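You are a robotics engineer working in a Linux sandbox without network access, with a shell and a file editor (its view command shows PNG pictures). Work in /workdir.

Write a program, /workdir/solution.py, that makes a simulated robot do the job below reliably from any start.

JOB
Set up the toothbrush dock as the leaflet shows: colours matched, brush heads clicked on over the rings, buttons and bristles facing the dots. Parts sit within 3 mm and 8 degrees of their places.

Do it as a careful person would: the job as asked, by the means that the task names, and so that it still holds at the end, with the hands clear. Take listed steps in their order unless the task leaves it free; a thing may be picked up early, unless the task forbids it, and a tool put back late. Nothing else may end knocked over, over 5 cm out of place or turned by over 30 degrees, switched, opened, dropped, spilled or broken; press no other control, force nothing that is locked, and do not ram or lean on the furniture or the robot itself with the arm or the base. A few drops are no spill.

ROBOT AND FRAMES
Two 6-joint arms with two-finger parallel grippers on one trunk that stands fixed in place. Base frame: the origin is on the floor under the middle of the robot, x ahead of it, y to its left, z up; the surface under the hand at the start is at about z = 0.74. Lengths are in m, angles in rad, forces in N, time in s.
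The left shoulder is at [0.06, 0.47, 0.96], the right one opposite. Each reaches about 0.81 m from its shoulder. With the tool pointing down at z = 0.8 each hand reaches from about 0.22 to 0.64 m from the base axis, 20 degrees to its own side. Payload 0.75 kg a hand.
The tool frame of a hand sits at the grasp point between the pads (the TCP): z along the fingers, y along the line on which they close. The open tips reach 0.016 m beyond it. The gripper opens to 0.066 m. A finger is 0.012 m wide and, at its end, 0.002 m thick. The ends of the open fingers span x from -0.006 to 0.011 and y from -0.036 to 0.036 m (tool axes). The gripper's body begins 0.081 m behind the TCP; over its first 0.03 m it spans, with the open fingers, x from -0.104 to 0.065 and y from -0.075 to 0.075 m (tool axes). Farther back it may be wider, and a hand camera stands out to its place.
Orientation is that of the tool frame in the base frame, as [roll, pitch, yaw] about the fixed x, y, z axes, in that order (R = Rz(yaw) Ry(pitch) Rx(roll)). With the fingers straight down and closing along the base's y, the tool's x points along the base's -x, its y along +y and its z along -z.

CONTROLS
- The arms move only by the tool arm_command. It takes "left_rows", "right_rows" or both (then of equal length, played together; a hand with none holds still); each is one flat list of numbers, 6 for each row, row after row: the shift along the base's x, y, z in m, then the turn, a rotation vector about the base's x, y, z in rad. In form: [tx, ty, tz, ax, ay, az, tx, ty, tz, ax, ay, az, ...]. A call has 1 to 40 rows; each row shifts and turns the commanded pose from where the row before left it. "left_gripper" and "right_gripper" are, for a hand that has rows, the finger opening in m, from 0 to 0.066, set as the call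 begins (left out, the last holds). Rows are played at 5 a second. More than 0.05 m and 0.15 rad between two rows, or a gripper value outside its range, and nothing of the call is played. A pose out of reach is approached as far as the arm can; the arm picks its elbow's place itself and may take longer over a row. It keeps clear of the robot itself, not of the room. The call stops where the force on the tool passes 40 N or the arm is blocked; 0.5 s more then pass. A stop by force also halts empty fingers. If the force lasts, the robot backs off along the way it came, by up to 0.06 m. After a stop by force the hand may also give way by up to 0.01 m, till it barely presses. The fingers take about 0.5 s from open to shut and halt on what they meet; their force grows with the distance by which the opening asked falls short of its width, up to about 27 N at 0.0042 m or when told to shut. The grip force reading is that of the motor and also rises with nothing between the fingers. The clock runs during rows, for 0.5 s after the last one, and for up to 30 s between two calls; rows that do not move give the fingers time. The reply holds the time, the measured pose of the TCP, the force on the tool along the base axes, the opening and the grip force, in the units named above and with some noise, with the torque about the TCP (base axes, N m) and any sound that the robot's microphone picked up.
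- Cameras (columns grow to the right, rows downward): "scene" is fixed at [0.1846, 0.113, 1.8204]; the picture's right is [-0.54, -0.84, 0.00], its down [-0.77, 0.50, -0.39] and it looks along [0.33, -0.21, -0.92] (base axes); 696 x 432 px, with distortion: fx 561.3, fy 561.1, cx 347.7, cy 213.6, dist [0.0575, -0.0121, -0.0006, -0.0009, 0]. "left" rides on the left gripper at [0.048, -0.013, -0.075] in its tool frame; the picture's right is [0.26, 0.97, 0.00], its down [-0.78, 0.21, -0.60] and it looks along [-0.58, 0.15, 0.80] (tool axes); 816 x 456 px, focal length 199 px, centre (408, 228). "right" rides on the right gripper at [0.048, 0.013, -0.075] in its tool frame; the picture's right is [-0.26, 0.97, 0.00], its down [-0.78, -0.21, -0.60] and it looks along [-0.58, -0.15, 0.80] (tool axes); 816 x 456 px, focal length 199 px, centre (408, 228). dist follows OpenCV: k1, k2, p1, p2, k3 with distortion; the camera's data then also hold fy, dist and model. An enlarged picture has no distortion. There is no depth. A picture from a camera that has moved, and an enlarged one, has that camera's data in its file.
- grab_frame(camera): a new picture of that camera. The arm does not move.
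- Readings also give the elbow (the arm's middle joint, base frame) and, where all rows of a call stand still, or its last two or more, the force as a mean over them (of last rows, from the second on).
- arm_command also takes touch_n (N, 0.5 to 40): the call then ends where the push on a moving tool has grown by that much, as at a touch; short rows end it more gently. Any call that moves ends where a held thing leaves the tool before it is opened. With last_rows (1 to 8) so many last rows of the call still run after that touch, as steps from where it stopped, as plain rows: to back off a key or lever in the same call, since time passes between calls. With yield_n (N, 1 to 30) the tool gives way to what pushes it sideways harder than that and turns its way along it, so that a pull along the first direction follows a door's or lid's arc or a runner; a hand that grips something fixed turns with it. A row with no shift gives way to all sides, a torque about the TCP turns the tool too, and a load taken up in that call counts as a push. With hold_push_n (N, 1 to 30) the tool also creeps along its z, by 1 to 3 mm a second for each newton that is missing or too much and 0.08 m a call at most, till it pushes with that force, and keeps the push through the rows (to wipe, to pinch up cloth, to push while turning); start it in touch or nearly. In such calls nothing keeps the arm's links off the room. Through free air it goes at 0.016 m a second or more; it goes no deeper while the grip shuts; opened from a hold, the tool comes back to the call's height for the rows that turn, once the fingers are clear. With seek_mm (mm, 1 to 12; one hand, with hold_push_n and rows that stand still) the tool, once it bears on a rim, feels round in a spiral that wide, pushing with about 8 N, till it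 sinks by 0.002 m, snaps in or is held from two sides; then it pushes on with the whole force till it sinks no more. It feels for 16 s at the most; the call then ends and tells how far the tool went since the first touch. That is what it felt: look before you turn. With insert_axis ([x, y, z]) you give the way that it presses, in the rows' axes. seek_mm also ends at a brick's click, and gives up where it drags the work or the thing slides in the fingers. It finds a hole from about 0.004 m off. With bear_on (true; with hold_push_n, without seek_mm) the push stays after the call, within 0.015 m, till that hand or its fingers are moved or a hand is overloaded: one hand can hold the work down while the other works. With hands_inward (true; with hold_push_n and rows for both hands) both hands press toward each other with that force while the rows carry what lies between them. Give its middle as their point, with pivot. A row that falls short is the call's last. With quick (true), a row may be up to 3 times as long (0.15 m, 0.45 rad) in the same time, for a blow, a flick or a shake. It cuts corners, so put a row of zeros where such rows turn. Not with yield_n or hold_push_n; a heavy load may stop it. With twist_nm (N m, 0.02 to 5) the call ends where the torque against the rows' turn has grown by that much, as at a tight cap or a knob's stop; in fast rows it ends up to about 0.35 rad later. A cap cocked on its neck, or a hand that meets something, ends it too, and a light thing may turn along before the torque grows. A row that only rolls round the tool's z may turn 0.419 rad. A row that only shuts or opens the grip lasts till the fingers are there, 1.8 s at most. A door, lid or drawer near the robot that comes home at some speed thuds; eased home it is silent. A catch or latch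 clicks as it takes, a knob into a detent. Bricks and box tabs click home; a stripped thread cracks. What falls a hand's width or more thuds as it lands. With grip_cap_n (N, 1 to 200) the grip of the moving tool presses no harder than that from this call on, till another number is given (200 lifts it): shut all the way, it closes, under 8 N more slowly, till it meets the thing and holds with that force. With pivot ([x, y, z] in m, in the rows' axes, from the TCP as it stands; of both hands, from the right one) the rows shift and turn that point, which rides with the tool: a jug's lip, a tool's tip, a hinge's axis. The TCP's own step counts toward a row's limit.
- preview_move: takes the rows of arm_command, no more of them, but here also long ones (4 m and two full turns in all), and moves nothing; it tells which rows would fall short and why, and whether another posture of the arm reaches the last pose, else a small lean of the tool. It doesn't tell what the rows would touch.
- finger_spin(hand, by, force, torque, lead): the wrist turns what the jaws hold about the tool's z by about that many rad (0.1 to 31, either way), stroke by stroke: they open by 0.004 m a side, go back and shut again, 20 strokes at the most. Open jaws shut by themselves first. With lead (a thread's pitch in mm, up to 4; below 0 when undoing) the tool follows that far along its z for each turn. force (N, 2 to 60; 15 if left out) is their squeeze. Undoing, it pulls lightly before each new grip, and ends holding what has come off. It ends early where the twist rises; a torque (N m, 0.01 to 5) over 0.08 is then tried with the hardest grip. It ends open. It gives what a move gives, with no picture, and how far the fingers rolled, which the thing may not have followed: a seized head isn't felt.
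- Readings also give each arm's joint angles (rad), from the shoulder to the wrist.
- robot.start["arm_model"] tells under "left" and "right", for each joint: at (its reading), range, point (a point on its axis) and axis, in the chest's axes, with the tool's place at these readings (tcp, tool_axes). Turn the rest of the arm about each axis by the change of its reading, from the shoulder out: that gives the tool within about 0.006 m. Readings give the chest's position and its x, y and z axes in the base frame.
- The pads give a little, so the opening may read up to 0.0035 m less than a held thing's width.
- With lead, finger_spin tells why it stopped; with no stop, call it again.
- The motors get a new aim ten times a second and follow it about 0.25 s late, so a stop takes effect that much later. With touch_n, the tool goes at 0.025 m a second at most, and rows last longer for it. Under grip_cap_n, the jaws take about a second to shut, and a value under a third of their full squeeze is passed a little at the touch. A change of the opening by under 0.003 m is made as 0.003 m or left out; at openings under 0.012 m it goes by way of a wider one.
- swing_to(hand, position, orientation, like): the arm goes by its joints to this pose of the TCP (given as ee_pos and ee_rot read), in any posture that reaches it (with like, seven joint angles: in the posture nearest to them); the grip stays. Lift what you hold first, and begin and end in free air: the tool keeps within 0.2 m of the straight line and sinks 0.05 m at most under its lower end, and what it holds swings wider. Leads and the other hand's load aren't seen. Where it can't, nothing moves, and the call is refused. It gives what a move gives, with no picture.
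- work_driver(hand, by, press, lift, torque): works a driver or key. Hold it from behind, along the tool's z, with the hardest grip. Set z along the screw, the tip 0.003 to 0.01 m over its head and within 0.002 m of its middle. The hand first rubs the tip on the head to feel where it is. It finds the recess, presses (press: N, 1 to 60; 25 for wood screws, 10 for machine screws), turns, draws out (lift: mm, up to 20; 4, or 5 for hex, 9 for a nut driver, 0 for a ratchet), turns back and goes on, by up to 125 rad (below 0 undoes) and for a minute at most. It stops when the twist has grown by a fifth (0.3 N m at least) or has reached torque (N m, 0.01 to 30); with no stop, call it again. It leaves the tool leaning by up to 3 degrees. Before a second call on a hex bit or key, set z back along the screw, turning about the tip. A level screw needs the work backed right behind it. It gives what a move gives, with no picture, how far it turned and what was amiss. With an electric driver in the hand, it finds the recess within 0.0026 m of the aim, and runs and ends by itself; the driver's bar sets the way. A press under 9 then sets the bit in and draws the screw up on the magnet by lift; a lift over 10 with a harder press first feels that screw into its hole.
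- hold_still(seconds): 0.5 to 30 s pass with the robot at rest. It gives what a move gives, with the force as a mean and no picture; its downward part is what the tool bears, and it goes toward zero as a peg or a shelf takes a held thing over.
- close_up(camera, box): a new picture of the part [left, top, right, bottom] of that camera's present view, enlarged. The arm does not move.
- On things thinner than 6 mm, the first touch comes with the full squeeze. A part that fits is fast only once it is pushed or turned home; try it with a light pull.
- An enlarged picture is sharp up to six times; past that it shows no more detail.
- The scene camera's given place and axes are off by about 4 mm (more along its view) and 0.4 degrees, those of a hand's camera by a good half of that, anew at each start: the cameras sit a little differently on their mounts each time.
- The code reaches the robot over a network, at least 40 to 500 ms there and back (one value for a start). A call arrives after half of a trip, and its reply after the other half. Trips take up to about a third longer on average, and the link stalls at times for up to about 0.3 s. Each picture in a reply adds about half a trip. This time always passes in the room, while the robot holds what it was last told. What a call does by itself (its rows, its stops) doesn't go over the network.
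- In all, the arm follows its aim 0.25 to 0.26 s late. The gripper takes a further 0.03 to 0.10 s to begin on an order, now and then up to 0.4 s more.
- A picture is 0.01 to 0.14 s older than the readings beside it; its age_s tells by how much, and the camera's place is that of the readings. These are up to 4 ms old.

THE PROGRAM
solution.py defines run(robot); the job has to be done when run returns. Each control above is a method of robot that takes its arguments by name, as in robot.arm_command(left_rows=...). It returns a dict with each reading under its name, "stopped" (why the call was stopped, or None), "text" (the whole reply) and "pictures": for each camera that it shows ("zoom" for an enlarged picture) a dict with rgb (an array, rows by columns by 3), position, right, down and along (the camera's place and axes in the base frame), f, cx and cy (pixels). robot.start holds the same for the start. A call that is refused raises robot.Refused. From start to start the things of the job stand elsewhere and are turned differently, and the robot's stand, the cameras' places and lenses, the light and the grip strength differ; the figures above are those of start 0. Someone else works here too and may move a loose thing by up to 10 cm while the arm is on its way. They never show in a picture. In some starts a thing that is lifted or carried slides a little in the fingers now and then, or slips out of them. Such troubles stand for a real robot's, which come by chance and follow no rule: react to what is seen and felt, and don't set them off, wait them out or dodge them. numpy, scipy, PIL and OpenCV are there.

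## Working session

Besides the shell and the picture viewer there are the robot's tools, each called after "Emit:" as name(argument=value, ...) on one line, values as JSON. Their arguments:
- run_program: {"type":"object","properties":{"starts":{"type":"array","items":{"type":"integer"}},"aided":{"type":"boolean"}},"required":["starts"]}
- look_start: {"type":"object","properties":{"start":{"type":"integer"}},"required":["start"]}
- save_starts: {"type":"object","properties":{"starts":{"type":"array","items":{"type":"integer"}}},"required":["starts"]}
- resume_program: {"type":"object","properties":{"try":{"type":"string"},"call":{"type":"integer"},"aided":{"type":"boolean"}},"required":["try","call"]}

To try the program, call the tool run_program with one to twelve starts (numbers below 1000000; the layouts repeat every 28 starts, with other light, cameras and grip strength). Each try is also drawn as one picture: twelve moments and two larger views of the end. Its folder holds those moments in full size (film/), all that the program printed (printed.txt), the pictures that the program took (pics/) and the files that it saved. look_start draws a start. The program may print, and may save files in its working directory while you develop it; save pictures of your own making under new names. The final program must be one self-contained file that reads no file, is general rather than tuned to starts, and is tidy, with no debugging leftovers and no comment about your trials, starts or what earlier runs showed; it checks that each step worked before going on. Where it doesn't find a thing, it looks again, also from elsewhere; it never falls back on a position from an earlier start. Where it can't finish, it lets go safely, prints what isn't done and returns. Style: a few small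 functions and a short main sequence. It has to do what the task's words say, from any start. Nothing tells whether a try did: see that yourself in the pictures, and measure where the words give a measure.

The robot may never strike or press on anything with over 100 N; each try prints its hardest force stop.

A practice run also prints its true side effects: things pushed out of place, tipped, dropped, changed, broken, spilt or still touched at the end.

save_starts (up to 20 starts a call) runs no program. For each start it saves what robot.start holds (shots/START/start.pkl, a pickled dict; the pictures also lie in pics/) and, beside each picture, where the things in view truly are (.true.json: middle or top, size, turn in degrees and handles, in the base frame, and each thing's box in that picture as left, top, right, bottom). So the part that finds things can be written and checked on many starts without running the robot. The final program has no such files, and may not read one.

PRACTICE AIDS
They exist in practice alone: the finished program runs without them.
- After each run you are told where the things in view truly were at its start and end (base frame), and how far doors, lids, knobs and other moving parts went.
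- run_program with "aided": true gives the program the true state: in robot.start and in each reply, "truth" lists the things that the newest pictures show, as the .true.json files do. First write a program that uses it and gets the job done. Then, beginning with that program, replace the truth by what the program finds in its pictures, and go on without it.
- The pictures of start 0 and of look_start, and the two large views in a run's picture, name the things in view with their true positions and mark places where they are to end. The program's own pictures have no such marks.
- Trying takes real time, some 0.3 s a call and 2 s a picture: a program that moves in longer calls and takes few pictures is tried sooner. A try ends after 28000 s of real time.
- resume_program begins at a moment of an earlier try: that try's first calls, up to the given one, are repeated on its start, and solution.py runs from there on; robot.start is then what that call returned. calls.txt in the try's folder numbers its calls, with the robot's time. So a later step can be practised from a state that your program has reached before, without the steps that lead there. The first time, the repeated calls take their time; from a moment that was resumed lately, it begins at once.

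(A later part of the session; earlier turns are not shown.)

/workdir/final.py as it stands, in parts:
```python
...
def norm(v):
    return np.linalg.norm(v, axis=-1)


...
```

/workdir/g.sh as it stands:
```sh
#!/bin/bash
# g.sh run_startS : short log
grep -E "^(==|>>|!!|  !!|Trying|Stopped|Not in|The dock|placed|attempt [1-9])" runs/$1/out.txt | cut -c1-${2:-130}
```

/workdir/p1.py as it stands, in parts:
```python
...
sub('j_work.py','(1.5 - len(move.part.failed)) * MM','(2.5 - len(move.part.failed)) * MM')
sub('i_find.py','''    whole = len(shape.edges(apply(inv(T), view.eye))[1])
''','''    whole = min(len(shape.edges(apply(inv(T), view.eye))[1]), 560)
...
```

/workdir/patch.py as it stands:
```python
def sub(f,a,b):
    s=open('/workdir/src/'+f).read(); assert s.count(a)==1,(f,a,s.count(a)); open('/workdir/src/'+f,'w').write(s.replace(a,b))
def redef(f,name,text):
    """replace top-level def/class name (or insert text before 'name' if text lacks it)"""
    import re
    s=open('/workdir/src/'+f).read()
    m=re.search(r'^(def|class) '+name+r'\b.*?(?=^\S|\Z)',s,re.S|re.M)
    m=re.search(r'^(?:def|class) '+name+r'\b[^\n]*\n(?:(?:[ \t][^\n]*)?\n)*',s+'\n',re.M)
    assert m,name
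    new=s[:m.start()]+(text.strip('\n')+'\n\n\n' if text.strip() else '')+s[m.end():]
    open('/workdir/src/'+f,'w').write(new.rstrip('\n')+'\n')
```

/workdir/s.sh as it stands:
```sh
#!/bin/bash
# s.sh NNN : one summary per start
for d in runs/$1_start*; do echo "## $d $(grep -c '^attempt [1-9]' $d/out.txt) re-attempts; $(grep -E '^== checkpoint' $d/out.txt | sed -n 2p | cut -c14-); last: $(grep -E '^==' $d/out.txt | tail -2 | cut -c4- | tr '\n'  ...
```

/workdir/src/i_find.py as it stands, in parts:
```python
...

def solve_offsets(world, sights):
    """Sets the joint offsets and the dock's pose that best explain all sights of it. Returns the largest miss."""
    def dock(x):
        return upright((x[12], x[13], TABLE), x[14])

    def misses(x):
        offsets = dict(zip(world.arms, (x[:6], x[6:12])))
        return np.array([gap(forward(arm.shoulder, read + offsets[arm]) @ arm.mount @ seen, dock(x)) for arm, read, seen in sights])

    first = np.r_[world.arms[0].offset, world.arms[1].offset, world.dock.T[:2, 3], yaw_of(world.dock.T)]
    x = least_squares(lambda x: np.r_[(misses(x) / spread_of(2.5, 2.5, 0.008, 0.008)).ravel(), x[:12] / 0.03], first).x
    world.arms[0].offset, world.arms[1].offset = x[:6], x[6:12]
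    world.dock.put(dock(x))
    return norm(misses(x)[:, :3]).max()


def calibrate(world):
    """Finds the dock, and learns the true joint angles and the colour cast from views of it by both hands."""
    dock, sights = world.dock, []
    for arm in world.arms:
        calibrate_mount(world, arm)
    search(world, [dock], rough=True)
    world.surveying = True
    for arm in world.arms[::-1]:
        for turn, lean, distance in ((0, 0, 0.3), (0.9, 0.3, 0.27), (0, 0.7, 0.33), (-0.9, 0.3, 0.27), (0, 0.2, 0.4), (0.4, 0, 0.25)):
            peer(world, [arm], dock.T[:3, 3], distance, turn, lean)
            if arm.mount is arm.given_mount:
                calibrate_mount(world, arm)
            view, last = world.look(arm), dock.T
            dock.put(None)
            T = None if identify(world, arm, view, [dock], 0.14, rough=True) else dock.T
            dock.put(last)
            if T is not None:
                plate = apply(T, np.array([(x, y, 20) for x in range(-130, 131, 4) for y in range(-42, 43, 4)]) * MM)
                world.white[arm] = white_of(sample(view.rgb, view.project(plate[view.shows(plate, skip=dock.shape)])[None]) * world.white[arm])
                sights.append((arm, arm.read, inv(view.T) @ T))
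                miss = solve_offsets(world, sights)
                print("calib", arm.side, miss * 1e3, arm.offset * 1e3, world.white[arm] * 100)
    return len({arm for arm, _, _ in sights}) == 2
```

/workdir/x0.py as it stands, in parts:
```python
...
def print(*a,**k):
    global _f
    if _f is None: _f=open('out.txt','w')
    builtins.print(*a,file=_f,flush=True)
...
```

Emit:
run_program(starts=[30,32,34,37,38,40], aided=true)

```text
start 30: the program ran to its end; ended at 1132 s after 725 calls; force stops 0; side effects: none; picture: runs/033_start30/film.png
truly, at the start (base frame, m): toothbrush dock middle [0.492, -0.039, 0.761], turned -26.0 degrees; teal toothbrush handle middle [0.474, 0.287, 0.82], turned -81.0 degrees; teal marker ring middle [0.341, -0.5, 0.744], turned 22.0 degrees; pink toothbrush handle middle [0.559, 0.189, 0.82], turned -81.0 degrees; pink marker ring middle [0.473, -0.452, 0.749], turned -179.0 degrees; blue toothbrush handle middle [0.49, 0.178, 0.82], turned -81.0 degrees; blue marker ring middle [0.414, -0.222, 0.744], turned 24.0 degrees; yellow toothbrush handle middle [0.543, 0.297, 0.82], turned -81.0 degrees; yellow marker ring middle [0.431, -0.507, 0.744], turned 56.0 degrees; rinse beaker middle [0.698, -0.272, 0.781], turned -99.0 degrees; sand timer middle [0.364, 0.204, 0.785], turned -96.0 degrees; brush head middle [0.518, -0.299, 0.785], turned -90.0 degrees; brush head middle [0.518, -0.343, 0.785], turned -90.0 degrees; brush head middle [0.518, -0.387, 0.785], turned -90.0 degrees; brush head middle [0.518, -0.431, 0.785], turned -90.0 degrees; handle tray middle [0.477, 0.232, 0.748], turned -81.0 degrees
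truly, at the end (base frame, m): toothbrush dock middle [0.492, -0.039, 0.761], turned -26.0 degrees; teal toothbrush handle middle [0.418, 0.005, 0.837], turned -27.0 degrees; teal marker ring middle [0.417, 0.005, 0.891], turned 178.0 degrees; pink toothbrush handle middle [0.457, -0.015, 0.837], turned -27.0 degrees; pink marker ring middle [0.457, -0.015, 0.891], turned 138.0 degrees; blue toothbrush handle middle [0.497, -0.034, 0.837], turned -27.0 degrees; blue marker ring middle [0.497, -0.034, 0.891], turned 148.0 degrees; yellow toothbrush handle middle [0.536, -0.054, 0.837], turned -26.0 degrees; yellow marker ring middle [0.536, -0.054, 0.891], turned -13.0 degrees; rinse beaker middle [0.591, -0.088, 0.803], turned -20.0 degrees; sand timer middle [0.382, 0.022, 0.802], turned 176.0 degrees; brush head middle [0.535, -0.056, 0.935], turned -27.0 degrees; brush head middle [0.496, -0.036, 0.935], turned -28.0 degrees; brush head middle [0.456, -0.017, 0.935], turned -27.0 degrees; brush head middle [0.417, 0.003, 0.935], turned -28.0 degrees; brush head tray middle [0.518, -0.363, 0.749], turned -90.0 degrees

start 32: the program ran to its end; ended at 1107 s after 752 calls; force stops 0; side effects: none; picture: runs/033_start32/film.png
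truly, at the start (base frame, m): toothbrush dock middle [0.448, -0.036, 0.761], turned -157.0 degrees; teal toothbrush handle middle [0.434, 0.287, 0.82], turned -87.0 degrees; teal marker ring middle [0.517, -0.412, 0.749], turned 159.0 degrees; pink toothbrush handle middle [0.51, 0.181, 0.82], turned -87.0 degrees; pink marker ring middle [0.292, -0.53, 0.744], turned -61.0 degrees; blue toothbrush handle middle [0.44, 0.177, 0.82], turned -87.0 degrees; blue marker ring middle [0.401, -0.267, 0.744], turned 20.0 degrees; yellow toothbrush handle middle [0.504, 0.291, 0.82], turned -87.0 degrees; yellow marker ring middle [0.309, -0.275, 0.744], turned -45.0 degrees; rinse beaker middle [0.632, -0.319, 0.781], turned 64.0 degrees; sand timer middle [0.333, 0.168, 0.785], turned 36.0 degrees; brush head middle [0.468, -0.349, 0.785], turned -90.0 degrees; brush head middle [0.468, -0.393, 0.785], turned -90.0 degrees; brush head middle [0.468, -0.437, 0.785], turned -90.0 degrees; brush head middle [0.468, -0.481, 0.785], turned -90.0 degrees; brush head tray middle [0.465, -0.415, 0.749], turned -90.0 degrees
truly, at the end (base frame, m): toothbrush dock middle [0.449, -0.036, 0.761], turned -157.0 degrees; teal toothbrush handle middle [0.53, -0.009, 0.837], turned -158.0 degrees; teal marker ring middle [0.53, -0.009, 0.891], turned 82.0 degrees; pink toothbrush handle middle [0.49, -0.026, 0.837], turned -157.0 degrees; pink marker ring middle [0.49, -0.025, 0.891], turned 80.0 degrees; blue toothbrush handle middle [0.449, -0.043, 0.837], turned -157.0 degrees; blue marker ring middle [0.449, -0.043, 0.891], turned 162.0 degrees; yellow toothbrush handle middle [0.408, -0.06, 0.837], turned -157.0 degrees; yellow marker ring middle [0.408, -0.06, 0.891],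 turned 85.0 degrees; rinse beaker middle [0.347, -0.079, 0.803], turned 3.0 degrees; sand timer middle [0.567, 0.007, 0.802], turned 117.0 degrees; brush head middle [0.408, -0.057, 0.935], turned -158.0 degrees; brush head middle [0.448, -0.041, 0.936], turned -156.0 degrees; brush head middle [0.489, -0.024, 0.935], turned -153.0 degrees; brush head middle [0.529, -0.007, 0.935], turned -155.0 degrees; brush head tray middle [0.467, -0.414, 0.749], turned -90.0 degrees

start 34: the program ran to its end; ended at 1155 s after 732 calls; force stops 0; side effects: none; picture: runs/033_start34/film.png
truly, at the start (base frame, m): toothbrush dock middle [0.504, -0.084, 0.761], turned -115.0 degrees; teal toothbrush handle middle [0.52, 0.27, 0.82], turned -90.0 degrees; teal marker ring middle [0.367, -0.308, 0.744], turned -11.0 degrees; pink toothbrush handle middle [0.59, 0.16, 0.82], turned -90.0 degrees; pink marker ring middle [0.345, -0.411, 0.744], turned -48.0 degrees; blue toothbrush handle middle [0.52, 0.16, 0.82], turned -90.0 degrees; blue marker ring middle [0.418, -0.273, 0.744], turned -67.0 degrees; yellow toothbrush handle middle [0.59, 0.27, 0.82], turned -90.0 degrees; yellow marker ring middle [0.519, -0.544, 0.744], turned 74.0 degrees; rinse beaker middle [0.678, -0.26, 0.781], turned -168.0 degrees; sand timer middle [0.356, 0.197, 0.78], turned 31.0 degrees; brush head middle [0.518, -0.349, 0.785], turned -90.0 degrees; brush head middle [0.518, -0.393, 0.785], turned -90.0 degrees; brush head middle [0.518, -0.437, 0.785], turned -90.0 degrees; brush head middle [0.518, -0.481, 0.785], turned -90.0 degrees; brush head tray middle [0.515, -0.415, 0.749], turned -90.0 degrees
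truly, at the end (base frame, m): toothbrush dock middle [0.504, -0.084, 0.761], turned -115.0 degrees; teal toothbrush handle middle [0.546, -0.009, 0.837], turned -115.0 degrees; teal marker ring middle [0.546, -0.009, 0.891], turned 79.0 degrees; pink toothbrush handle middle [0.527, -0.049, 0.837], turned -116.0 degrees; pink marker ring middle [0.528, -0.048, 0.891], turned -136.0 degrees; blue toothbrush handle middle [0.509, -0.089, 0.837], turned -115.0 degrees; blue marker ring middle [0.508, -0.089, 0.891], turned 69.0 degrees; yellow toothbrush handle middle [0.49, -0.128, 0.837], turned -115.0 degrees; yellow marker ring middle [0.489, -0.128, 0.891], turned 34.0 degrees; rinse beaker middle [0.457, -0.183, 0.803], turned -42.0 degrees; sand timer middle [0.564, 0.028, 0.802], turned 137.0 degrees; brush head middle [0.488, -0.127, 0.935], turned -112.0 degrees; brush head middle [0.507, -0.088, 0.935], turned -114.0 degrees; brush head middle [0.526, -0.048, 0.935], turned -118.0 degrees; brush head middle [0.544, -0.008, 0.935], turned -114.0 degrees; brush head tray middle [0.518, -0.414, 0.749], turned -90.0 degrees

start 37: the program ran to its end; ended at 1034 s after 775 calls; force stops 0; side effects: none; picture: runs/033_start37/film.png
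truly, at the start (base frame, m): toothbrush dock middle [0.458, -0.053, 0.761], turned 15.0 degrees; teal toothbrush handle middle [0.459, 0.327, 0.82], turned -94.0 degrees; teal marker ring middle [0.403, -0.386, 0.749], turned 92.0 degrees; pink toothbrush handle middle [0.521, 0.212, 0.82], turned -94.0 degrees; pink marker ring middle [0.544, -0.428, 0.749], turned -47.0 degrees; blue toothbrush handle middle [0.451, 0.218, 0.82], turned -94.0 degrees; blue marker ring middle [0.404, -0.271, 0.749], turned 148.0 degrees; yellow toothbrush handle middle [0.529, 0.322, 0.82], turned -94.0 degrees; yellow marker ring middle [0.425, -0.427, 0.749], turned 80.0 degrees; rinse beaker middle [0.585, -0.327, 0.786], turned 163.0 degrees; sand timer middle [0.451, 0.13, 0.78], turned 12.0 degrees; brush head middle [0.51, -0.299, 0.785], turned -92.0 degrees; brush head middle [0.509, -0.343, 0.785], turned -92.0 degrees; brush head middle [0.508, -0.387, 0.785], turned -92.0 degrees; brush head middle [0.507, -0.431, 0.785], turned -92.0 degrees; brush head tray middle [0.505, -0.365, 0.749], turned -92.0 degrees
truly, at the end (base frame, m): toothbrush dock middle [0.458, -0.053, 0.761], turned 15.0 degrees; teal toothbrush handle middle [0.373, -0.07, 0.837], turned 15.0 degrees; teal marker ring middle [0.373, -0.07, 0.891], turned 1.0 degrees; pink toothbrush handle middle [0.416, -0.058, 0.837], turned 16.0 degrees; pink marker ring middle [0.416, -0.058, 0.891], turned -135.0 degrees; blue toothbrush handle middle [0.458, -0.047, 0.837], turned 15.0 degrees; blue marker ring middle [0.458, -0.046, 0.891], turned 118.0 degrees; yellow toothbrush handle middle [0.501, -0.035, 0.837], turned 15.0 degrees; yellow marker ring middle [0.5, -0.035, 0.891], turned 35.0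 degrees; rinse beaker middle [0.564, -0.024, 0.803], turned -178.0 degrees; sand timer middle [0.335, -0.08, 0.802], turned -37.0 degrees; brush head middle [0.501, -0.037, 0.935], turned 19.0 degrees; brush head middle [0.459, -0.049, 0.935], turned 15.0 degrees; brush head middle [0.416, -0.06, 0.935], turned 15.0 degrees; brush head middle [0.374, -0.072, 0.935], turned 12.0 degrees; brush head tray middle [0.504, -0.367, 0.749], turned -91.0 degrees

start 38: the program ran to its end; ended at 1239 s after 822 calls; force stops 0; side effects: none; picture: runs/033_start38/film.png
truly, at the start (base frame, m): toothbrush dock middle [0.53, -0.058, 0.761], turned -105.0 degrees; teal toothbrush handle middle [0.422, 0.291, 0.82], turned -93.0 degrees; teal marker ring middle [0.429, -0.348, 0.749], turned -172.0 degrees; pink toothbrush handle middle [0.487, 0.178, 0.82], turned -93.0 degrees; pink marker ring middle [0.297, -0.408, 0.744], turned -36.0 degrees; blue toothbrush handle middle [0.417, 0.182, 0.82], turned -93.0 degrees; blue marker ring middle [0.32, -0.133, 0.744], turned -157.0 degrees; yellow toothbrush handle middle [0.492, 0.288, 0.82], turned -93.0 degrees; yellow marker ring middle [0.311, -0.498, 0.744], turned -31.0 degrees; rinse beaker middle [0.636, -0.341, 0.781], turned 12.0 degrees; sand timer middle [0.454, 0.383, 0.78], turned -9.0 degrees; brush head middle [0.468, -0.299, 0.785], turned -90.0 degrees; brush head middle [0.468, -0.343, 0.785], turned -90.0 degrees; brush head middle [0.468, -0.387, 0.785], turned -90.0 degrees; brush head middle [0.468, -0.431, 0.785], turned -90.0 degrees; handle tray middle [0.414, 0.237, 0.748], turned -93.0 degrees
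truly, at the end (base frame, m): toothbrush dock middle [0.53, -0.058, 0.761], turned -105.0 degrees; teal toothbrush handle middle [0.558, 0.024, 0.837], turned -106.0 degrees; teal marker ring middle [0.558, 0.024, 0.891], turned 153.0 degrees; pink toothbrush handle middle [0.547, -0.019, 0.837], turned -105.0 degrees; pink marker ring middle [0.547, -0.019, 0.891], turned 86.0 degrees; blue toothbrush handle middle [0.536, -0.061, 0.837], turned -106.0 degrees; blue marker ring middle [0.535, -0.062, 0.891], turned 82.0 degrees; yellow toothbrush handle middle [0.524, -0.104, 0.837], turned -104.0 degrees; yellow marker ring middle [0.524, -0.104, 0.891], turned -77.0 degrees; rinse beaker middle [0.503, -0.164, 0.803], turned 51.0 degrees; sand timer middle [0.569, 0.062, 0.802], turned -162.0 degrees; brush head middle [0.522, -0.103, 0.935], turned -105.0 degrees; brush head middle [0.534, -0.061, 0.935], turned -105.0 degrees; brush head middle [0.545, -0.018, 0.935], turned -106.0 degrees; brush head middle [0.556, 0.024, 0.935], turned -109.0 degrees; brush head tray middle [0.471, -0.367, 0.749], turned -89.0 degrees

start 40: the program ran to its end; ended at 1707 s after 851 calls; force stops 0; side effects: none; picture: runs/033_start40/film.png
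truly, at the start (base frame, m): toothbrush dock middle [0.554, -0.098, 0.761], turned 49.0 degrees; teal toothbrush handle middle [0.52, 0.27, 0.82], turned -90.0 degrees; teal marker ring middle [0.475, -0.401, 0.749], turned 49.0 degrees; pink toothbrush handle middle [0.59, 0.16, 0.82], turned -90.0 degrees; pink marker ring middle [0.445, -0.547, 0.744], turned -158.0 degrees; blue toothbrush handle middle [0.52, 0.16, 0.82], turned -90.0 degrees; blue marker ring middle [0.37, -0.195, 0.744], turned -178.0 degrees; yellow toothbrush handle middle [0.59, 0.27, 0.82], turned -90.0 degrees; yellow marker ring middle [0.462, -0.467, 0.749], turned 146.0 degrees; rinse beaker middle [0.59, -0.385, 0.786], turned -67.0 degrees; sand timer middle [0.341, 0.169, 0.78], turned -155.0 degrees; brush head middle [0.506, -0.343, 0.785], turned -88.0 degrees; brush head middle [0.507, -0.387, 0.785], turned -88.0 degrees; brush head middle [0.509, -0.431, 0.785], turned -88.0 degrees; brush head middle [0.51, -0.475, 0.785], turned -88.0 degrees; brush head tray middle [0.505, -0.409, 0.749], turned -88.0 degrees
truly, at the end (base frame, m): toothbrush dock middle [0.554, -0.098, 0.761], turned 49.0 degrees; teal toothbrush handle middle [0.493, -0.159, 0.837], turned 50.0 degrees; teal marker ring middle [0.494, -0.159, 0.891], turned 100.0 degrees; pink toothbrush handle middle [0.522, -0.126, 0.837], turned 50.0 degrees; pink marker ring middle [0.522, -0.126, 0.891], turned 117.0 degrees; blue toothbrush handle middle [0.551, -0.093, 0.837], turned 49.0 degrees; blue marker ring middle [0.55, -0.093, 0.891], turned -62.0 degrees; yellow toothbrush handle middle [0.579, -0.059, 0.837], turned 49.0 degrees; yellow marker ring middle [0.579, -0.059, 0.891], turned 124.0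 degrees; rinse beaker middle [0.626, -0.014, 0.803], turned -107.0 degrees; sand timer middle [0.467, -0.19, 0.802], turned -138.0 degrees; brush head middle [0.581, -0.061, 0.935], turned 48.0 degrees; brush head middle [0.552, -0.094, 0.935], turned 50.0 degrees; brush head middle [0.524, -0.128, 0.935], turned 48.0 degrees; brush head middle [0.495, -0.161, 0.935], turned 51.0 degrees; brush head tray middle [0.506, -0.408, 0.749], turned -88.0 degrees
```

```bash
cd /workdir && python3 - <<'E'
from patch import sub
sub('i_find.py','''that best explain all sights of it. Returns the largest miss."""''','''that best explain all sights of it."""''')
sub('i_find.py','''    return norm(misses(x)[:, :3]).max()
''','''    print("calib miss", norm(misses(x)[:, :3]).max() * 1e3)
''')
sub('i_find.py','''                miss = solve_offsets(world, sights)
                print("calib", arm.side, miss * 1e3, arm.offset * 1e3, world.white[arm] * 100)
''','''                solve_offsets(world, sights)
''')
E
python3 build.py; ./s.sh 033
```

```text
unused local proposals score
1826 lines; longest 150
## runs/033_start30 4 re-attempts;  105 survey 213; last: checkpoint 724 timer 1625 END  The dock is set up. 
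## runs/033_start32 5 re-attempts;  139 survey 309; last: checkpoint 751 beaker 1606 END  The dock is set up. 
## runs/033_start34 1 re-attempts;  97 survey 197; last: checkpoint 731 beaker 1631 END  The dock is set up. 
      1 Trying again: the head does not sit right
## runs/033_start37 7 re-attempts;  81 survey 140; last: checkpoint 774 timer 1562 END  The dock is set up. 
## runs/033_start38 6 re-attempts;  169 survey 427; last: checkpoint 821 beaker 1693 END  The dock is set up. 
      1 Trying again: the teal ring is not where it was
## runs/033_start40 2 re-attempts;  123 survey 285; last: checkpoint 850 timer 2135 END  The dock is set up. 
```

View /workdir/runs/033_start40/film.png

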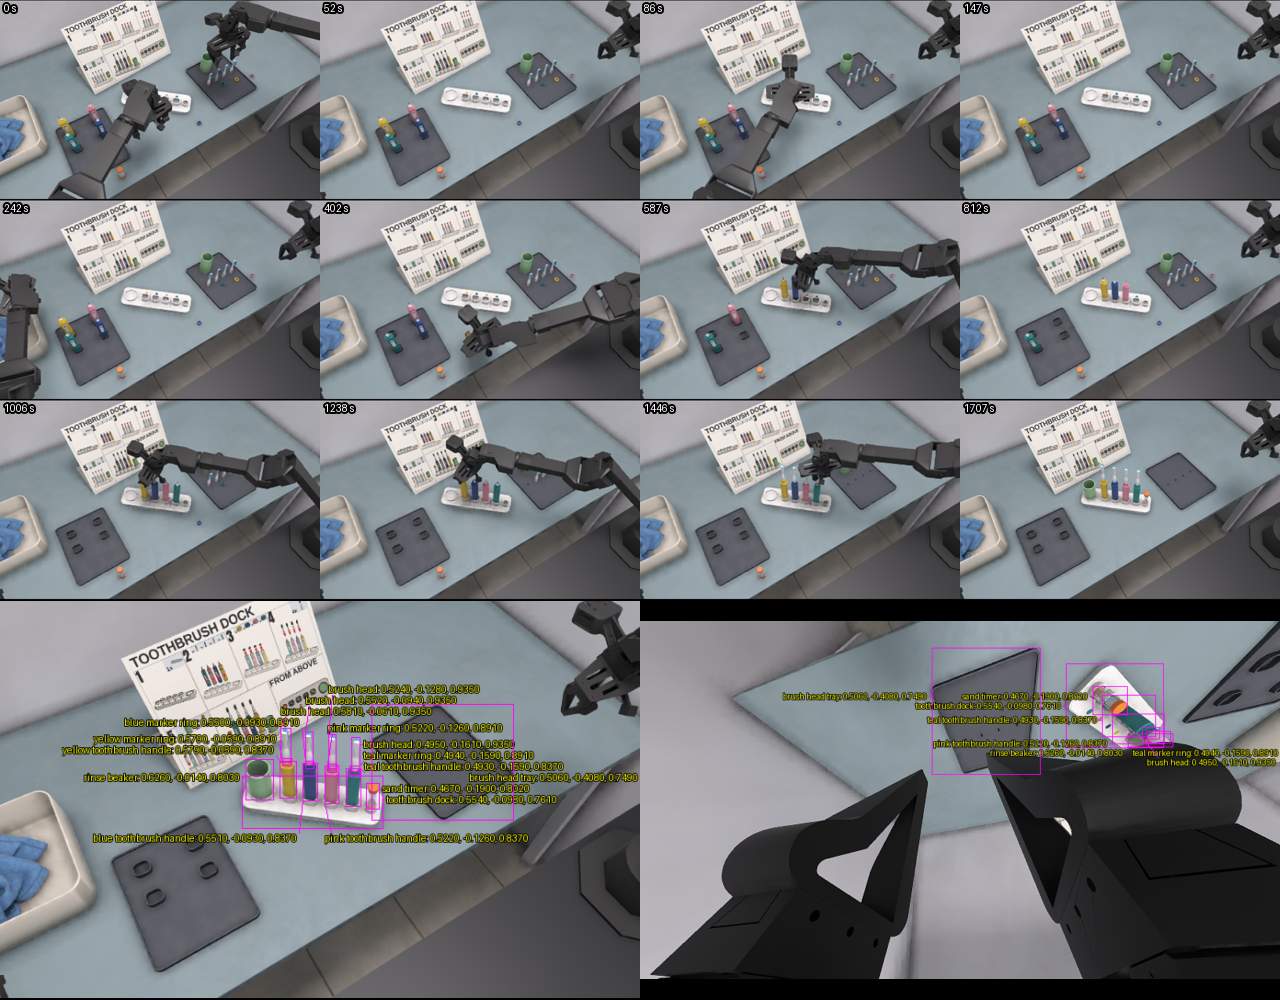

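```bash
cd /workdir && ./g.sh 033_start34 150 | tail -32; echo; ./g.sh 033_start32 150 | grep -E "head|snap"
```

```text
placed blue ring blue ring 0.98 [ 0.7  0.  -0.3 -0.5 -0.6  0.7]
== checkpoint 423 blue ring 958
>> yellow ring right 2.3 yellow ring [-0.8 -2.9 18.4] lean 30
placed yellow ring yellow ring 0.98 [ 0.6  0.5 -0.5 -0.   0.5  1.1]
== checkpoint 459 yellow ring 1017
>> teal brush head right 5.1 teal brush head [ 2.2 -2.2 21.1] lean 40
  !! c496 right ['heard: snap'] None
placed head teal brush head 0.73 [ 0.8  0.1 -0.4 -0.  -7.3 -4. ]
== checkpoint 501 teal brush head 1124
>> pink brush head right 3.4 pink brush head [ 1.  -1.  21.5] lean 30
placed head pink brush head 0.74 [ 1.3  0.5  3.  -2.8  6.3 -5.5]
Trying again: the head does not sit right
>> pink brush head right 5.0 pink brush head [ 4.5  1.2 48.5] lean 50
  !! c564 right ['heard: snap'] None
placed head pink brush head 0.81 [  0.6   2.3  -1.5  -9.7  16.5 -57.3]
== checkpoint 569 pink brush head 1304
>> blue brush head right 2.7 blue brush head [-0.7  0.7 21.6] lean 15
  !! c610 right ['heard: snap'] None
placed head blue brush head 0.72 [ 0.9  0.3 -1.4 -9.5  3.7 18.4]
== checkpoint 615 blue brush head 1404
>> yellow brush head right 2.4 yellow brush head [-0.5  0.9 21.6] lean 15
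  !! c651 right ['heard: snap'] None
placed head yellow brush head 0.72 [ 0.5 -0.2 -1.8  3.9 -5.6 46.9]
== checkpoint 656 yellow brush head 1517
>> timer left 1.1 timer [ 2.5 -0.  82.4] lean 40
placed timer timer 0.94 [  1.   -1.2  -0.4 -21.3 -12.    1. ]
== checkpoint 696 timer 1581
>> beaker right 0.9 beaker [ 0.   0.  74.9] lean 30
placed beaker beaker 0.91 [-0.1  0.5 -0.6 -8.3 -5.5 -0.2]
== checkpoint 731 beaker 1631
The dock is set up.
== END

>> teal brush head right 4.9 teal brush head [ 2.2  2.2 21.1] lean 40
  !! c519 right ['heard: snap'] None
placed head teal brush head 0.86 [  0.6   0.9  -0.3 -22.4  13.9   6.7]
== checkpoint 524 teal brush head 1075
>> pink brush head right 3.2 pink brush head [ 1.   1.  21.5] lean 30
attempt 1 head [  1.2  -1.4  15.2  23.7 -15.9 -12.5]
attempt 2 head [  1.2   2.2   8.7   1.7 -11.   -7.2]
  !! c588 right ['heard: snap'] None
placed head pink brush head 0.71 [  0.4   1.2  -1.5 -17.9   6.5  28.9]
== checkpoint 593 pink brush head 1249
>> blue brush head right 2.6 blue brush head [-0.7 -0.7 21.6] lean 15
  !! c628 right ['heard: snap'] None
placed head blue brush head 0.67 [ 0.2 -0.1 -2.8  9.8 -0.3  7.3]
== checkpoint 634 blue brush head 1350
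>> yellow brush head right 2.3 yellow brush head [-0.5 -0.9 21.6] lean 15
  !! c672 right ['heard: snap'] None
placed head yellow brush head 0.64 [ -0.2   0.1  -4.1   6.9   0.3 -17.7]
== checkpoint 677 yellow brush head 1470
```

Emit:
run_program(starts=[39,41,42,43,46,54], aided=true)

```text
start 39: the program ran to its end; ended at 1004 s after 607 calls; force stops 0; side effects: none; picture: runs/034_start39/film.png
truly, at the start (base frame, m): toothbrush dock middle [0.389, -0.06, 0.761], turned 53.0 degrees; teal toothbrush handle middle [0.437, 0.286, 0.82], turned -89.0 degrees; teal marker ring middle [0.388, -0.505, 0.744], turned 6.0 degrees; pink toothbrush handle middle [0.509, 0.177, 0.82], turned -89.0 degrees; pink marker ring middle [0.515, -0.428, 0.749], turned -159.0 degrees; blue toothbrush handle middle [0.439, 0.176, 0.82], turned -89.0 degrees; blue marker ring middle [0.413, -0.254, 0.744], turned -109.0 degrees; yellow toothbrush handle middle [0.507, 0.287, 0.82], turned -89.0 degrees; yellow marker ring middle [0.509, -0.46, 0.749], turned 108.0 degrees; rinse beaker middle [0.553, -0.339, 0.786], turned -163.0 degrees; sand timer middle [0.395, 0.239, 0.785], turned -33.0 degrees; brush head middle [0.457, -0.303, 0.785], turned -89.0 degrees; brush head middle [0.458, -0.347, 0.785], turned -89.0 degrees; brush head middle [0.459, -0.391, 0.785], turned -89.0 degrees; brush head middle [0.46, -0.435, 0.785], turned -89.0 degrees; brush head tray middle [0.455, -0.37, 0.749], turned -89.0 degrees
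truly, at the end (base frame, m): toothbrush dock middle [0.389, -0.06, 0.761], turned 53.0 degrees; teal toothbrush handle middle [0.333, -0.125, 0.837], turned 52.0 degrees; teal marker ring middle [0.388, -0.505, 0.744], turned 6.0 degrees; pink toothbrush handle middle [0.359, -0.09, 0.837], turned 54.0 degrees; pink marker ring middle [0.561, -0.387, 0.749], turned -161.0 degrees; blue toothbrush handle middle [0.385, -0.055, 0.837], turned 53.0 degrees; blue marker ring middle [0.413, -0.254, 0.744], turned -109.0 degrees; yellow toothbrush handle middle [0.412, -0.019, 0.837], turned 53.0 degrees; yellow marker ring middle [0.412, -0.019, 0.891], turned 43.0 degrees; rinse beaker middle [0.556, -0.341, 0.786], turned -161.0 degrees; sand timer middle [0.396, 0.239, 0.785], turned -33.0 degrees; brush head middle [0.459, -0.309, 0.785], turned -86.0 degrees; brush head middle [0.461, -0.353, 0.785], turned -87.0 degrees; brush head middle [0.464, -0.397, 0.785], turned -87.0 degrees; brush head middle [0.466, -0.441, 0.785], turned -87.0 degrees; brush head tray middle [0.46, -0.375, 0.749], turned -87.0 degrees

start 41: the program ran to its end; ended at 1428 s after 799 calls; force stops 1, the hardest at 40 N; side effects: none; picture: runs/034_start41/film.png
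truly, at the start (base frame, m): toothbrush dock middle [0.446, -0.031, 0.761], turned -58.0 degrees; teal toothbrush handle middle [0.464, 0.322, 0.82], turned -82.0 degrees; teal marker ring middle [0.465, -0.502, 0.744], turned 113.0 degrees; pink toothbrush handle middle [0.549, 0.223, 0.82], turned -82.0 degrees; pink marker ring middle [0.344, -0.337, 0.744], turned -176.0 degrees; blue toothbrush handle middle [0.479, 0.213, 0.82], turned -82.0 degrees; blue marker ring middle [0.398, -0.326, 0.749], turned 81.0 degrees; yellow toothbrush handle middle [0.533, 0.332, 0.82], turned -82.0 degrees; yellow marker ring middle [0.477, -0.337, 0.749], turned 6.0 degrees; rinse beaker middle [0.663, -0.225, 0.781], turned -168.0 degrees; sand timer middle [0.458, 0.283, 0.785], turned -162.0 degrees; brush head middle [0.518, -0.299, 0.785], turned -90.0 degrees; brush head middle [0.518, -0.343, 0.785], turned -90.0 degrees; brush head middle [0.518, -0.387, 0.785], turned -90.0 degrees; brush head middle [0.518, -0.431, 0.785], turned -90.0 degrees; brush head tray middle [0.515, -0.365, 0.749], turned -90.0 degrees
truly, at the end (base frame, m): toothbrush dock middle [0.446, -0.031, 0.761], turned -58.0 degrees; teal toothbrush handle middle [0.405, 0.045, 0.837], turned -59.0 degrees; teal marker ring middle [0.405, 0.045, 0.891], turned 56.0 degrees; pink toothbrush handle middle [0.428, 0.008, 0.837], turned 122.0 degrees; pink marker ring middle [0.429, 0.008, 0.891], turned -41.0 degrees; blue toothbrush handle middle [0.452, -0.03, 0.837], turned -58.0 degrees; blue marker ring middle [0.451, -0.029, 0.891], turned 159.0 degrees; yellow toothbrush handle middle [0.475, -0.067, 0.837], turned -58.0 degrees; yellow marker ring middle [0.475, -0.067, 0.891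], turned 102.0 degrees; rinse beaker middle [0.504, -0.125, 0.803], turned -145.0 degrees; sand timer middle [0.384, 0.079, 0.802], turned 23.0 degrees; brush head middle [0.473, -0.068, 0.935], turned -56.0 degrees; brush head middle [0.45, -0.031, 0.935], turned -59.0 degrees; brush head middle [0.427, 0.007, 0.935], turned -58.0 degrees; brush head middle [0.403, 0.044, 0.935], turned -59.0 degrees; brush head tray middle [0.517, -0.367, 0.749], turned -90.0 degrees

start 42: the program ran to its end; ended at 1310 s after 811 calls; force stops 0; side effects: none; picture: runs/034_start42/film.png
truly, at the start (base frame, m): toothbrush dock middle [0.439, -0.07, 0.761], turned 24.0 degrees; teal toothbrush handle middle [0.47, 0.37, 0.82], turned -90.0 degrees; teal marker ring middle [0.512, -0.388, 0.749], turned 88.0 degrees; pink toothbrush handle middle [0.54, 0.26, 0.82], turned -90.0 degrees; pink marker ring middle [0.333, -0.458, 0.744], turned -108.0 degrees; blue toothbrush handle middle [0.47, 0.26, 0.82], turned -90.0 degrees; blue marker ring middle [0.346, -0.241, 0.749], turned -115.0 degrees; yellow toothbrush handle middle [0.54, 0.37, 0.82], turned -90.0 degrees; yellow marker ring middle [0.599, -0.453, 0.744], turned -75.0 degrees; rinse beaker middle [0.636, -0.346, 0.781], turned 130.0 degrees; sand timer middle [0.461, 0.172, 0.78], turned -179.0 degrees; brush head middle [0.445, -0.242, 0.785], turned -92.0 degrees; brush head middle [0.444, -0.286, 0.785], turned -92.0 degrees; brush head middle [0.442, -0.33, 0.785], turned -92.0 degrees; brush head middle [0.441, -0.374, 0.785], turned -92.0 degrees; brush head tray middle [0.44, -0.308, 0.749], turned -92.0 degrees
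truly, at the end (base frame, m): toothbrush dock middle [0.439, -0.07, 0.761], turned 24.0 degrees; teal toothbrush handle middle [0.357, -0.099, 0.837], turned 23.0 degrees; pink toothbrush handle middle [0.398, -0.081, 0.837], turned 24.0 degrees; pink marker ring middle [0.398, -0.081, 0.891], turned -160.0 degrees; blue toothbrush handle middle [0.438, -0.064, 0.837], turned 24.0 degrees; blue marker ring middle [0.437, -0.064, 0.891], turned -3.0 degrees; yellow toothbrush handle middle [0.478, -0.046, 0.837], turned 24.0 degrees; yellow marker ring middle [0.479, -0.046, 0.891], turned -54.0 degrees; rinse beaker middle [0.54, -0.026, 0.803], turned 110.0 degrees; sand timer middle [0.321, -0.115, 0.802], turned 108.0 degrees; brush head middle [0.479, -0.048, 0.935], turned 25.0 degrees; brush head middle [0.439, -0.065, 0.935], turned 23.0 degrees; brush head middle [0.399, -0.083, 0.935], turned 21.0 degrees; brush head middle [0.358, -0.101, 0.935], turned 24.0 degrees; brush head tray middle [0.44, -0.308, 0.749], turned -91.0 degrees; handle tray middle [0.465, 0.315, 0.748], turned -90.0 degrees

start 43: the program ran to its end; ended at 1456 s after 895 calls; force stops 0; side effects: none; picture: runs/034_start43/film.png
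truly, at the start (base frame, m): toothbrush dock middle [0.53, -0.08, 0.761], turned 34.0 degrees; teal toothbrush handle middle [0.483, 0.328, 0.82], turned -91.0 degrees; teal marker ring middle [0.347, -0.437, 0.744], turned 124.0 degrees; pink toothbrush handle middle [0.55, 0.217, 0.82], turned -91.0 degrees; pink marker ring middle [0.405, -0.5, 0.744], turned 166.0 degrees; blue toothbrush handle middle [0.48, 0.218, 0.82], turned -91.0 degrees; blue marker ring middle [0.409, -0.289, 0.749], turned 59.0 degrees; yellow toothbrush handle middle [0.553, 0.327, 0.82], turned -91.0 degrees; yellow marker ring middle [0.485, -0.408, 0.749], turned 115.0 degrees; rinse beaker middle [0.685, -0.296, 0.781], turned 73.0 degrees; sand timer middle [0.484, 0.128, 0.78], turned -81.0 degrees; brush head middle [0.518, -0.299, 0.785], turned -90.0 degrees; brush head middle [0.518, -0.343, 0.785], turned -90.0 degrees; brush head middle [0.518, -0.387, 0.785], turned -90.0 degrees; brush head middle [0.518, -0.431, 0.785], turned -90.0 degrees; brush head tray middle [0.515, -0.365, 0.749], turned -90.0 degrees
truly, at the end (base frame, m): toothbrush dock middle [0.53, -0.079, 0.761], turned 34.0 degrees; teal toothbrush handle middle [0.456, -0.122, 0.837], turned 34.0 degrees; teal marker ring middle [0.456, -0.122, 0.891], turned -78.0 degrees; pink toothbrush handle middle [0.492, -0.098, 0.837], turned 35.0 degrees; pink marker ring middle [0.492, -0.098, 0.891], turned 108.0 degrees; blue toothbrush handle middle [0.529, -0.073, 0.837], turned 34.0 degrees; blue marker ring middle [0.529, -0.073, 0.891], turned 129.0 degrees; yellow toothbrush handle middle [0.565, -0.049, 0.837], turned 34.0 degrees; yellow marker ring middle [0.565, -0.049, 0.891], turned -128.0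 degrees; rinse beaker middle [0.621, -0.018, 0.803], turned 57.0 degrees; sand timer middle [0.422, -0.145, 0.802], turned -139.0 degrees; brush head middle [0.567, -0.051, 0.935], turned 34.0 degrees; brush head middle [0.53, -0.075, 0.935], turned 37.0 degrees; brush head middle [0.494, -0.1, 0.935], turned 35.0 degrees; brush head middle [0.457, -0.124, 0.935], turned 34.0 degrees; brush head tray middle [0.516, -0.363, 0.749], turned -90.0 degrees

start 46: the program ran to its end; ended at 1025 s after 697 calls; force stops 0; side effects: none; picture: runs/034_start46/film.png
truly, at the start (base frame, m): toothbrush dock middle [0.542, 0.032, 0.761], turned -2.0 degrees; teal toothbrush handle middle [0.492, 0.323, 0.82], turned -93.0 degrees; teal marker ring middle [0.428, -0.478, 0.749], turned 37.0 degrees; pink toothbrush handle middle [0.556, 0.209, 0.82], turned -93.0 degrees; pink marker ring middle [0.374, -0.355, 0.744], turned -109.0 degrees; blue toothbrush handle middle [0.486, 0.213, 0.82], turned -93.0 degrees; blue marker ring middle [0.428, -0.241, 0.744], turned 43.0 degrees; yellow toothbrush handle middle [0.562, 0.319, 0.82], turned -93.0 degrees; yellow marker ring middle [0.589, -0.446, 0.749], turned -18.0 degrees; rinse beaker middle [0.691, -0.326, 0.781], turned 27.0 degrees; sand timer middle [0.456, 0.131, 0.78], turned -179.0 degrees; brush head middle [0.538, -0.321, 0.785], turned -90.0 degrees; brush head middle [0.538, -0.365, 0.785], turned -90.0 degrees; brush head middle [0.539, -0.409, 0.785], turned -90.0 degrees; brush head middle [0.539, -0.453, 0.785], turned -90.0 degrees; brush head tray middle [0.536, -0.387, 0.749], turned -90.0 degrees
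truly, at the end (base frame, m): toothbrush dock middle [0.508, 0.013, 0.761], turned -13.0 degrees; teal toothbrush handle middle [0.426, 0.038, 0.837], turned -13.0 degrees; teal marker ring middle [0.426, 0.038, 0.891], turned -112.0 degrees; pink toothbrush handle middle [0.469, 0.028, 0.837], turned -13.0 degrees; pink marker ring middle [0.469, 0.028, 0.891], turned 14.0 degrees; blue toothbrush handle middle [0.512, 0.018, 0.837], turned -13.0 degrees; blue marker ring middle [0.512, 0.018, 0.891], turned 165.0 degrees; yellow toothbrush handle middle [0.555, 0.008, 0.837], turned -13.0 degrees; yellow marker ring middle [0.555, 0.008, 0.891], turned -72.0 degrees; rinse beaker middle [0.615, -0.011, 0.803], turned 87.0 degrees; sand timer middle [0.387, 0.047, 0.802], turned -43.0 degrees; brush head middle [0.554, 0.006, 0.935], turned -15.0 degrees; brush head middle [0.511, 0.016, 0.935], turned -14.0 degrees; brush head middle [0.468, 0.026, 0.935], turned -15.0 degrees; brush head middle [0.425, 0.036, 0.935], turned -15.0 degrees; brush head tray middle [0.533, -0.388, 0.749], turned -90.0 degrees

start 54: the program ran to its end; ended at 1074 s after 674 calls; force stops 0; side effects: none; picture: runs/034_start54/film.png
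truly, at the start (base frame, m): toothbrush dock middle [0.497, 0.052, 0.761], turned -6.0 degrees; teal toothbrush handle middle [0.433, 0.328, 0.82], turned -90.0 degrees; teal marker ring middle [0.461, -0.509, 0.744], turned -25.0 degrees; pink toothbrush handle middle [0.504, 0.218, 0.82], turned -90.0 degrees; pink marker ring middle [0.421, -0.501, 0.744], turned -126.0 degrees; blue toothbrush handle middle [0.434, 0.218, 0.82], turned -90.0 degrees; blue marker ring middle [0.353, -0.227, 0.744], turned 40.0 degrees; yellow toothbrush handle middle [0.503, 0.328, 0.82], turned -90.0 degrees; rinse beaker middle [0.636, -0.398, 0.781], turned -1.0 degrees; sand timer middle [0.483, 0.261, 0.785], turned 154.0 degrees; brush head middle [0.468, -0.299, 0.785], turned -90.0 degrees; brush head middle [0.468, -0.343, 0.785], turned -90.0 degrees; brush head middle [0.468, -0.387, 0.785], turned -90.0 degrees; brush head middle [0.468, -0.431, 0.785], turned -90.0 degrees; brush head tray middle [0.465, -0.365, 0.749], turned -90.0 degrees; handle tray middle [0.429, 0.273, 0.748], turned -90.0 degrees
truly, at the end (base frame, m): toothbrush dock middle [0.46, 0.032, 0.761], turned -14.0 degrees; teal toothbrush handle middle [0.378, 0.059, 0.837], turned -15.0 degrees; teal marker ring middle [0.378, 0.06, 0.891], turned -82.0 degrees; pink toothbrush handle middle [0.42, 0.048, 0.837], turned -14.0 degrees; pink marker ring middle [0.42, 0.048, 0.891], turned 177.0 degrees; blue toothbrush handle middle [0.463, 0.037, 0.837], turned -16.0 degrees; blue marker ring middle [0.463, 0.037, 0.891], turned 177.0 degrees; yellow toothbrush handle middle [0.506, 0.026, 0.837], turned -16.0 degrees; yellow marker ring middle [0.506, 0.027, 0.891], turned 41.0 degrees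; rinse beaker middle [0.567, 0.005, 0.803], turned 19.0 degrees; sand timer middle [0.339, 0.069, 0.802], turned 95.0 degrees; brush head middle [0.505, 0.024, 0.935], turned -16.0 degrees; brush head middle [0.463, 0.035, 0.935], turned -16.0 degrees; brush head middle [0.42, 0.046, 0.935], turned -16.0 degrees; brush head middle [0.377, 0.057, 0.935], turned -15.0 degrees; brush head tray middle [0.473, -0.365, 0.749], turned -89.0 degrees
```

```bash
cd /workdir; ./s.sh 034 20; echo; ./g.sh 034_start39 150 | tail -45
```

```text
## runs/034_start39 1 re-attempts;  132 survey 237; last: checkpoint 419 yellow ring 847 END  Stopped: too many tries Not in place: teal ring, pink ring, blue ring, teal brush head, pink brush head, blue brus 
      3 Trying again: the fingers did not get round the yellow ring
     14 Trying again: the fingers did not get round the blue ring
## runs/034_start41 4 re-attempts;  139 survey 328; last: checkpoint 798 beaker 1661 END  The dock is set up. 
      1 Trying again: the fingers did not get round the pink handle
      1 Trying again: the head did not click on
      1 Trying again: the head faces another way
      1 Trying again: the head is not where it was
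      1   !! c627 right ['stops so far: 1, the hardest at 40 N', 'stopped in row 2 (right hand): the force on the tool passed its limit at
## runs/034_start42 1 re-attempts;  120 survey 229; last: checkpoint 810 timer 1642 END  The dock is set up. 
      1 Trying again: the fingers did not get round the pink handle
## runs/034_start43 7 re-attempts;  107 survey 222; last: checkpoint 894 timer 1773 END  The dock is set up. 
      1 Trying again: the yellow ring is not where it was
## runs/034_start46 3 re-attempts;  83 survey 171; last: checkpoint 696 timer 1257 END  The dock is set up. 
      1 >> drag 1000.0277777777778 5.521080789308497 left [ 2.  6. 22.] [ -28.8  -17.7    0.    -0.     0.  -261.8] lean 40
      1 Trying again: the tray's rim is in the way
## runs/034_start54 1 re-attempts;  100 survey 215; last: checkpoint 673 timer 1317 END  The dock is set up. 
      1 >> drag 1000.0277777777778 2.7753785774557915 left [ 2.  6. 22.] [ -28.9  -18.2    0.     0.     0.  -261.8] lean 30

== checkpoint 276 pink handle 575
>> teal handle left 5.5 teal handle [ -0.   -0.  112.9] lean 30
placed teal handle teal handle 0.90 [ 1.  -0.4 -0.1 -2.5 -8.4  0. ]
== checkpoint 316 teal handle 660
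>> yellow ring right 5.3 yellow ring [ 0.   0.3 18. ] lean 15
Trying again: the fingers did not get round the yellow ring
>> yellow ring right 5.8 yellow ring [-0.  -0.3 18. ] lean 15
Trying again: the fingers did not get round the yellow ring
>> yellow ring right 6.8 yellow ring [-0. -5. 18.] lean 40
Trying again: the fingers did not get round the yellow ring
>> yellow ring right 7.6 yellow ring [-0.  -7.4 16.1] lean 20
attempt 1 yellow ring [-0.4  0.1  0.5  0.4 -9.3  2.7]
placed yellow ring yellow ring 0.92 [ 0.2 -0.3  0.3  0.4 -1.6  0.1]
== checkpoint 419 yellow ring 847
>> blue ring right 4.7 blue ring [ 0.   3.  18.4] lean 30
Trying again: the fingers did not get round the blue ring
>> blue ring right 4.3 blue ring [ 0.   7.4 16.1] lean 20
Trying again: the fingers did not get round the blue ring
>> blue ring right 5.1 blue ring [ 0.   0.3 18. ] lean 15
Trying again: the fingers did not get round the blue ring
>> blue ring right 7.5 blue ring [ 0.   3.  18.4] lean 30
Trying again: the fingers did not get round the blue ring
>> blue ring right 7.5 blue ring [-0.  -3.5 16.4] lean 0
Trying again: the fingers did not get round the blue ring
>> blue ring right 8.4 blue ring [ 0.   7.4 16.1] lean 20
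Trying again: the fingers did not get round the blue ring
>> blue ring right 9.1 blue ring [ 0.   0.3 18. ] lean 15
Trying again: the fingers did not get round the blue ring
>> blue ring right 11.4 blue ring [ 0.   3.  18.4] lean 30
Trying again: the fingers did not get round the blue ring
>> blue ring right 8.6 blue ring [ 1.8  6.7 17.1] lean 50
Trying again: the fingers did not get round the blue ring
>> blue ring right 8.2 blue ring [ 3.7  6.4 16.1] lean 20
Trying again: the fingers did not get round the blue ring
>> blue ring right 4.3 blue ring [ 0.1 -0.2 18. ] lean 15
Trying again: the fingers did not get round the blue ring
>> blue ring right 4.0 blue ring [ 1.5  2.6 18.4] lean 30
Trying again: the fingers did not get round the blue ring
>> blue ring right 5.1 blue ring [-2.6  1.5 18.4] lean 30
Trying again: the fingers did not get round the blue ring
>> blue ring right 6.2 blue ring [ 0.2  0.2 18. ] lean 15
Trying again: the fingers did not get round the blue ring
Stopped: too many tries
Not in place: teal ring, pink ring, blue ring, teal brush head, pink brush head, blue brush head, yellow brush head, beaker, timer
== END
```

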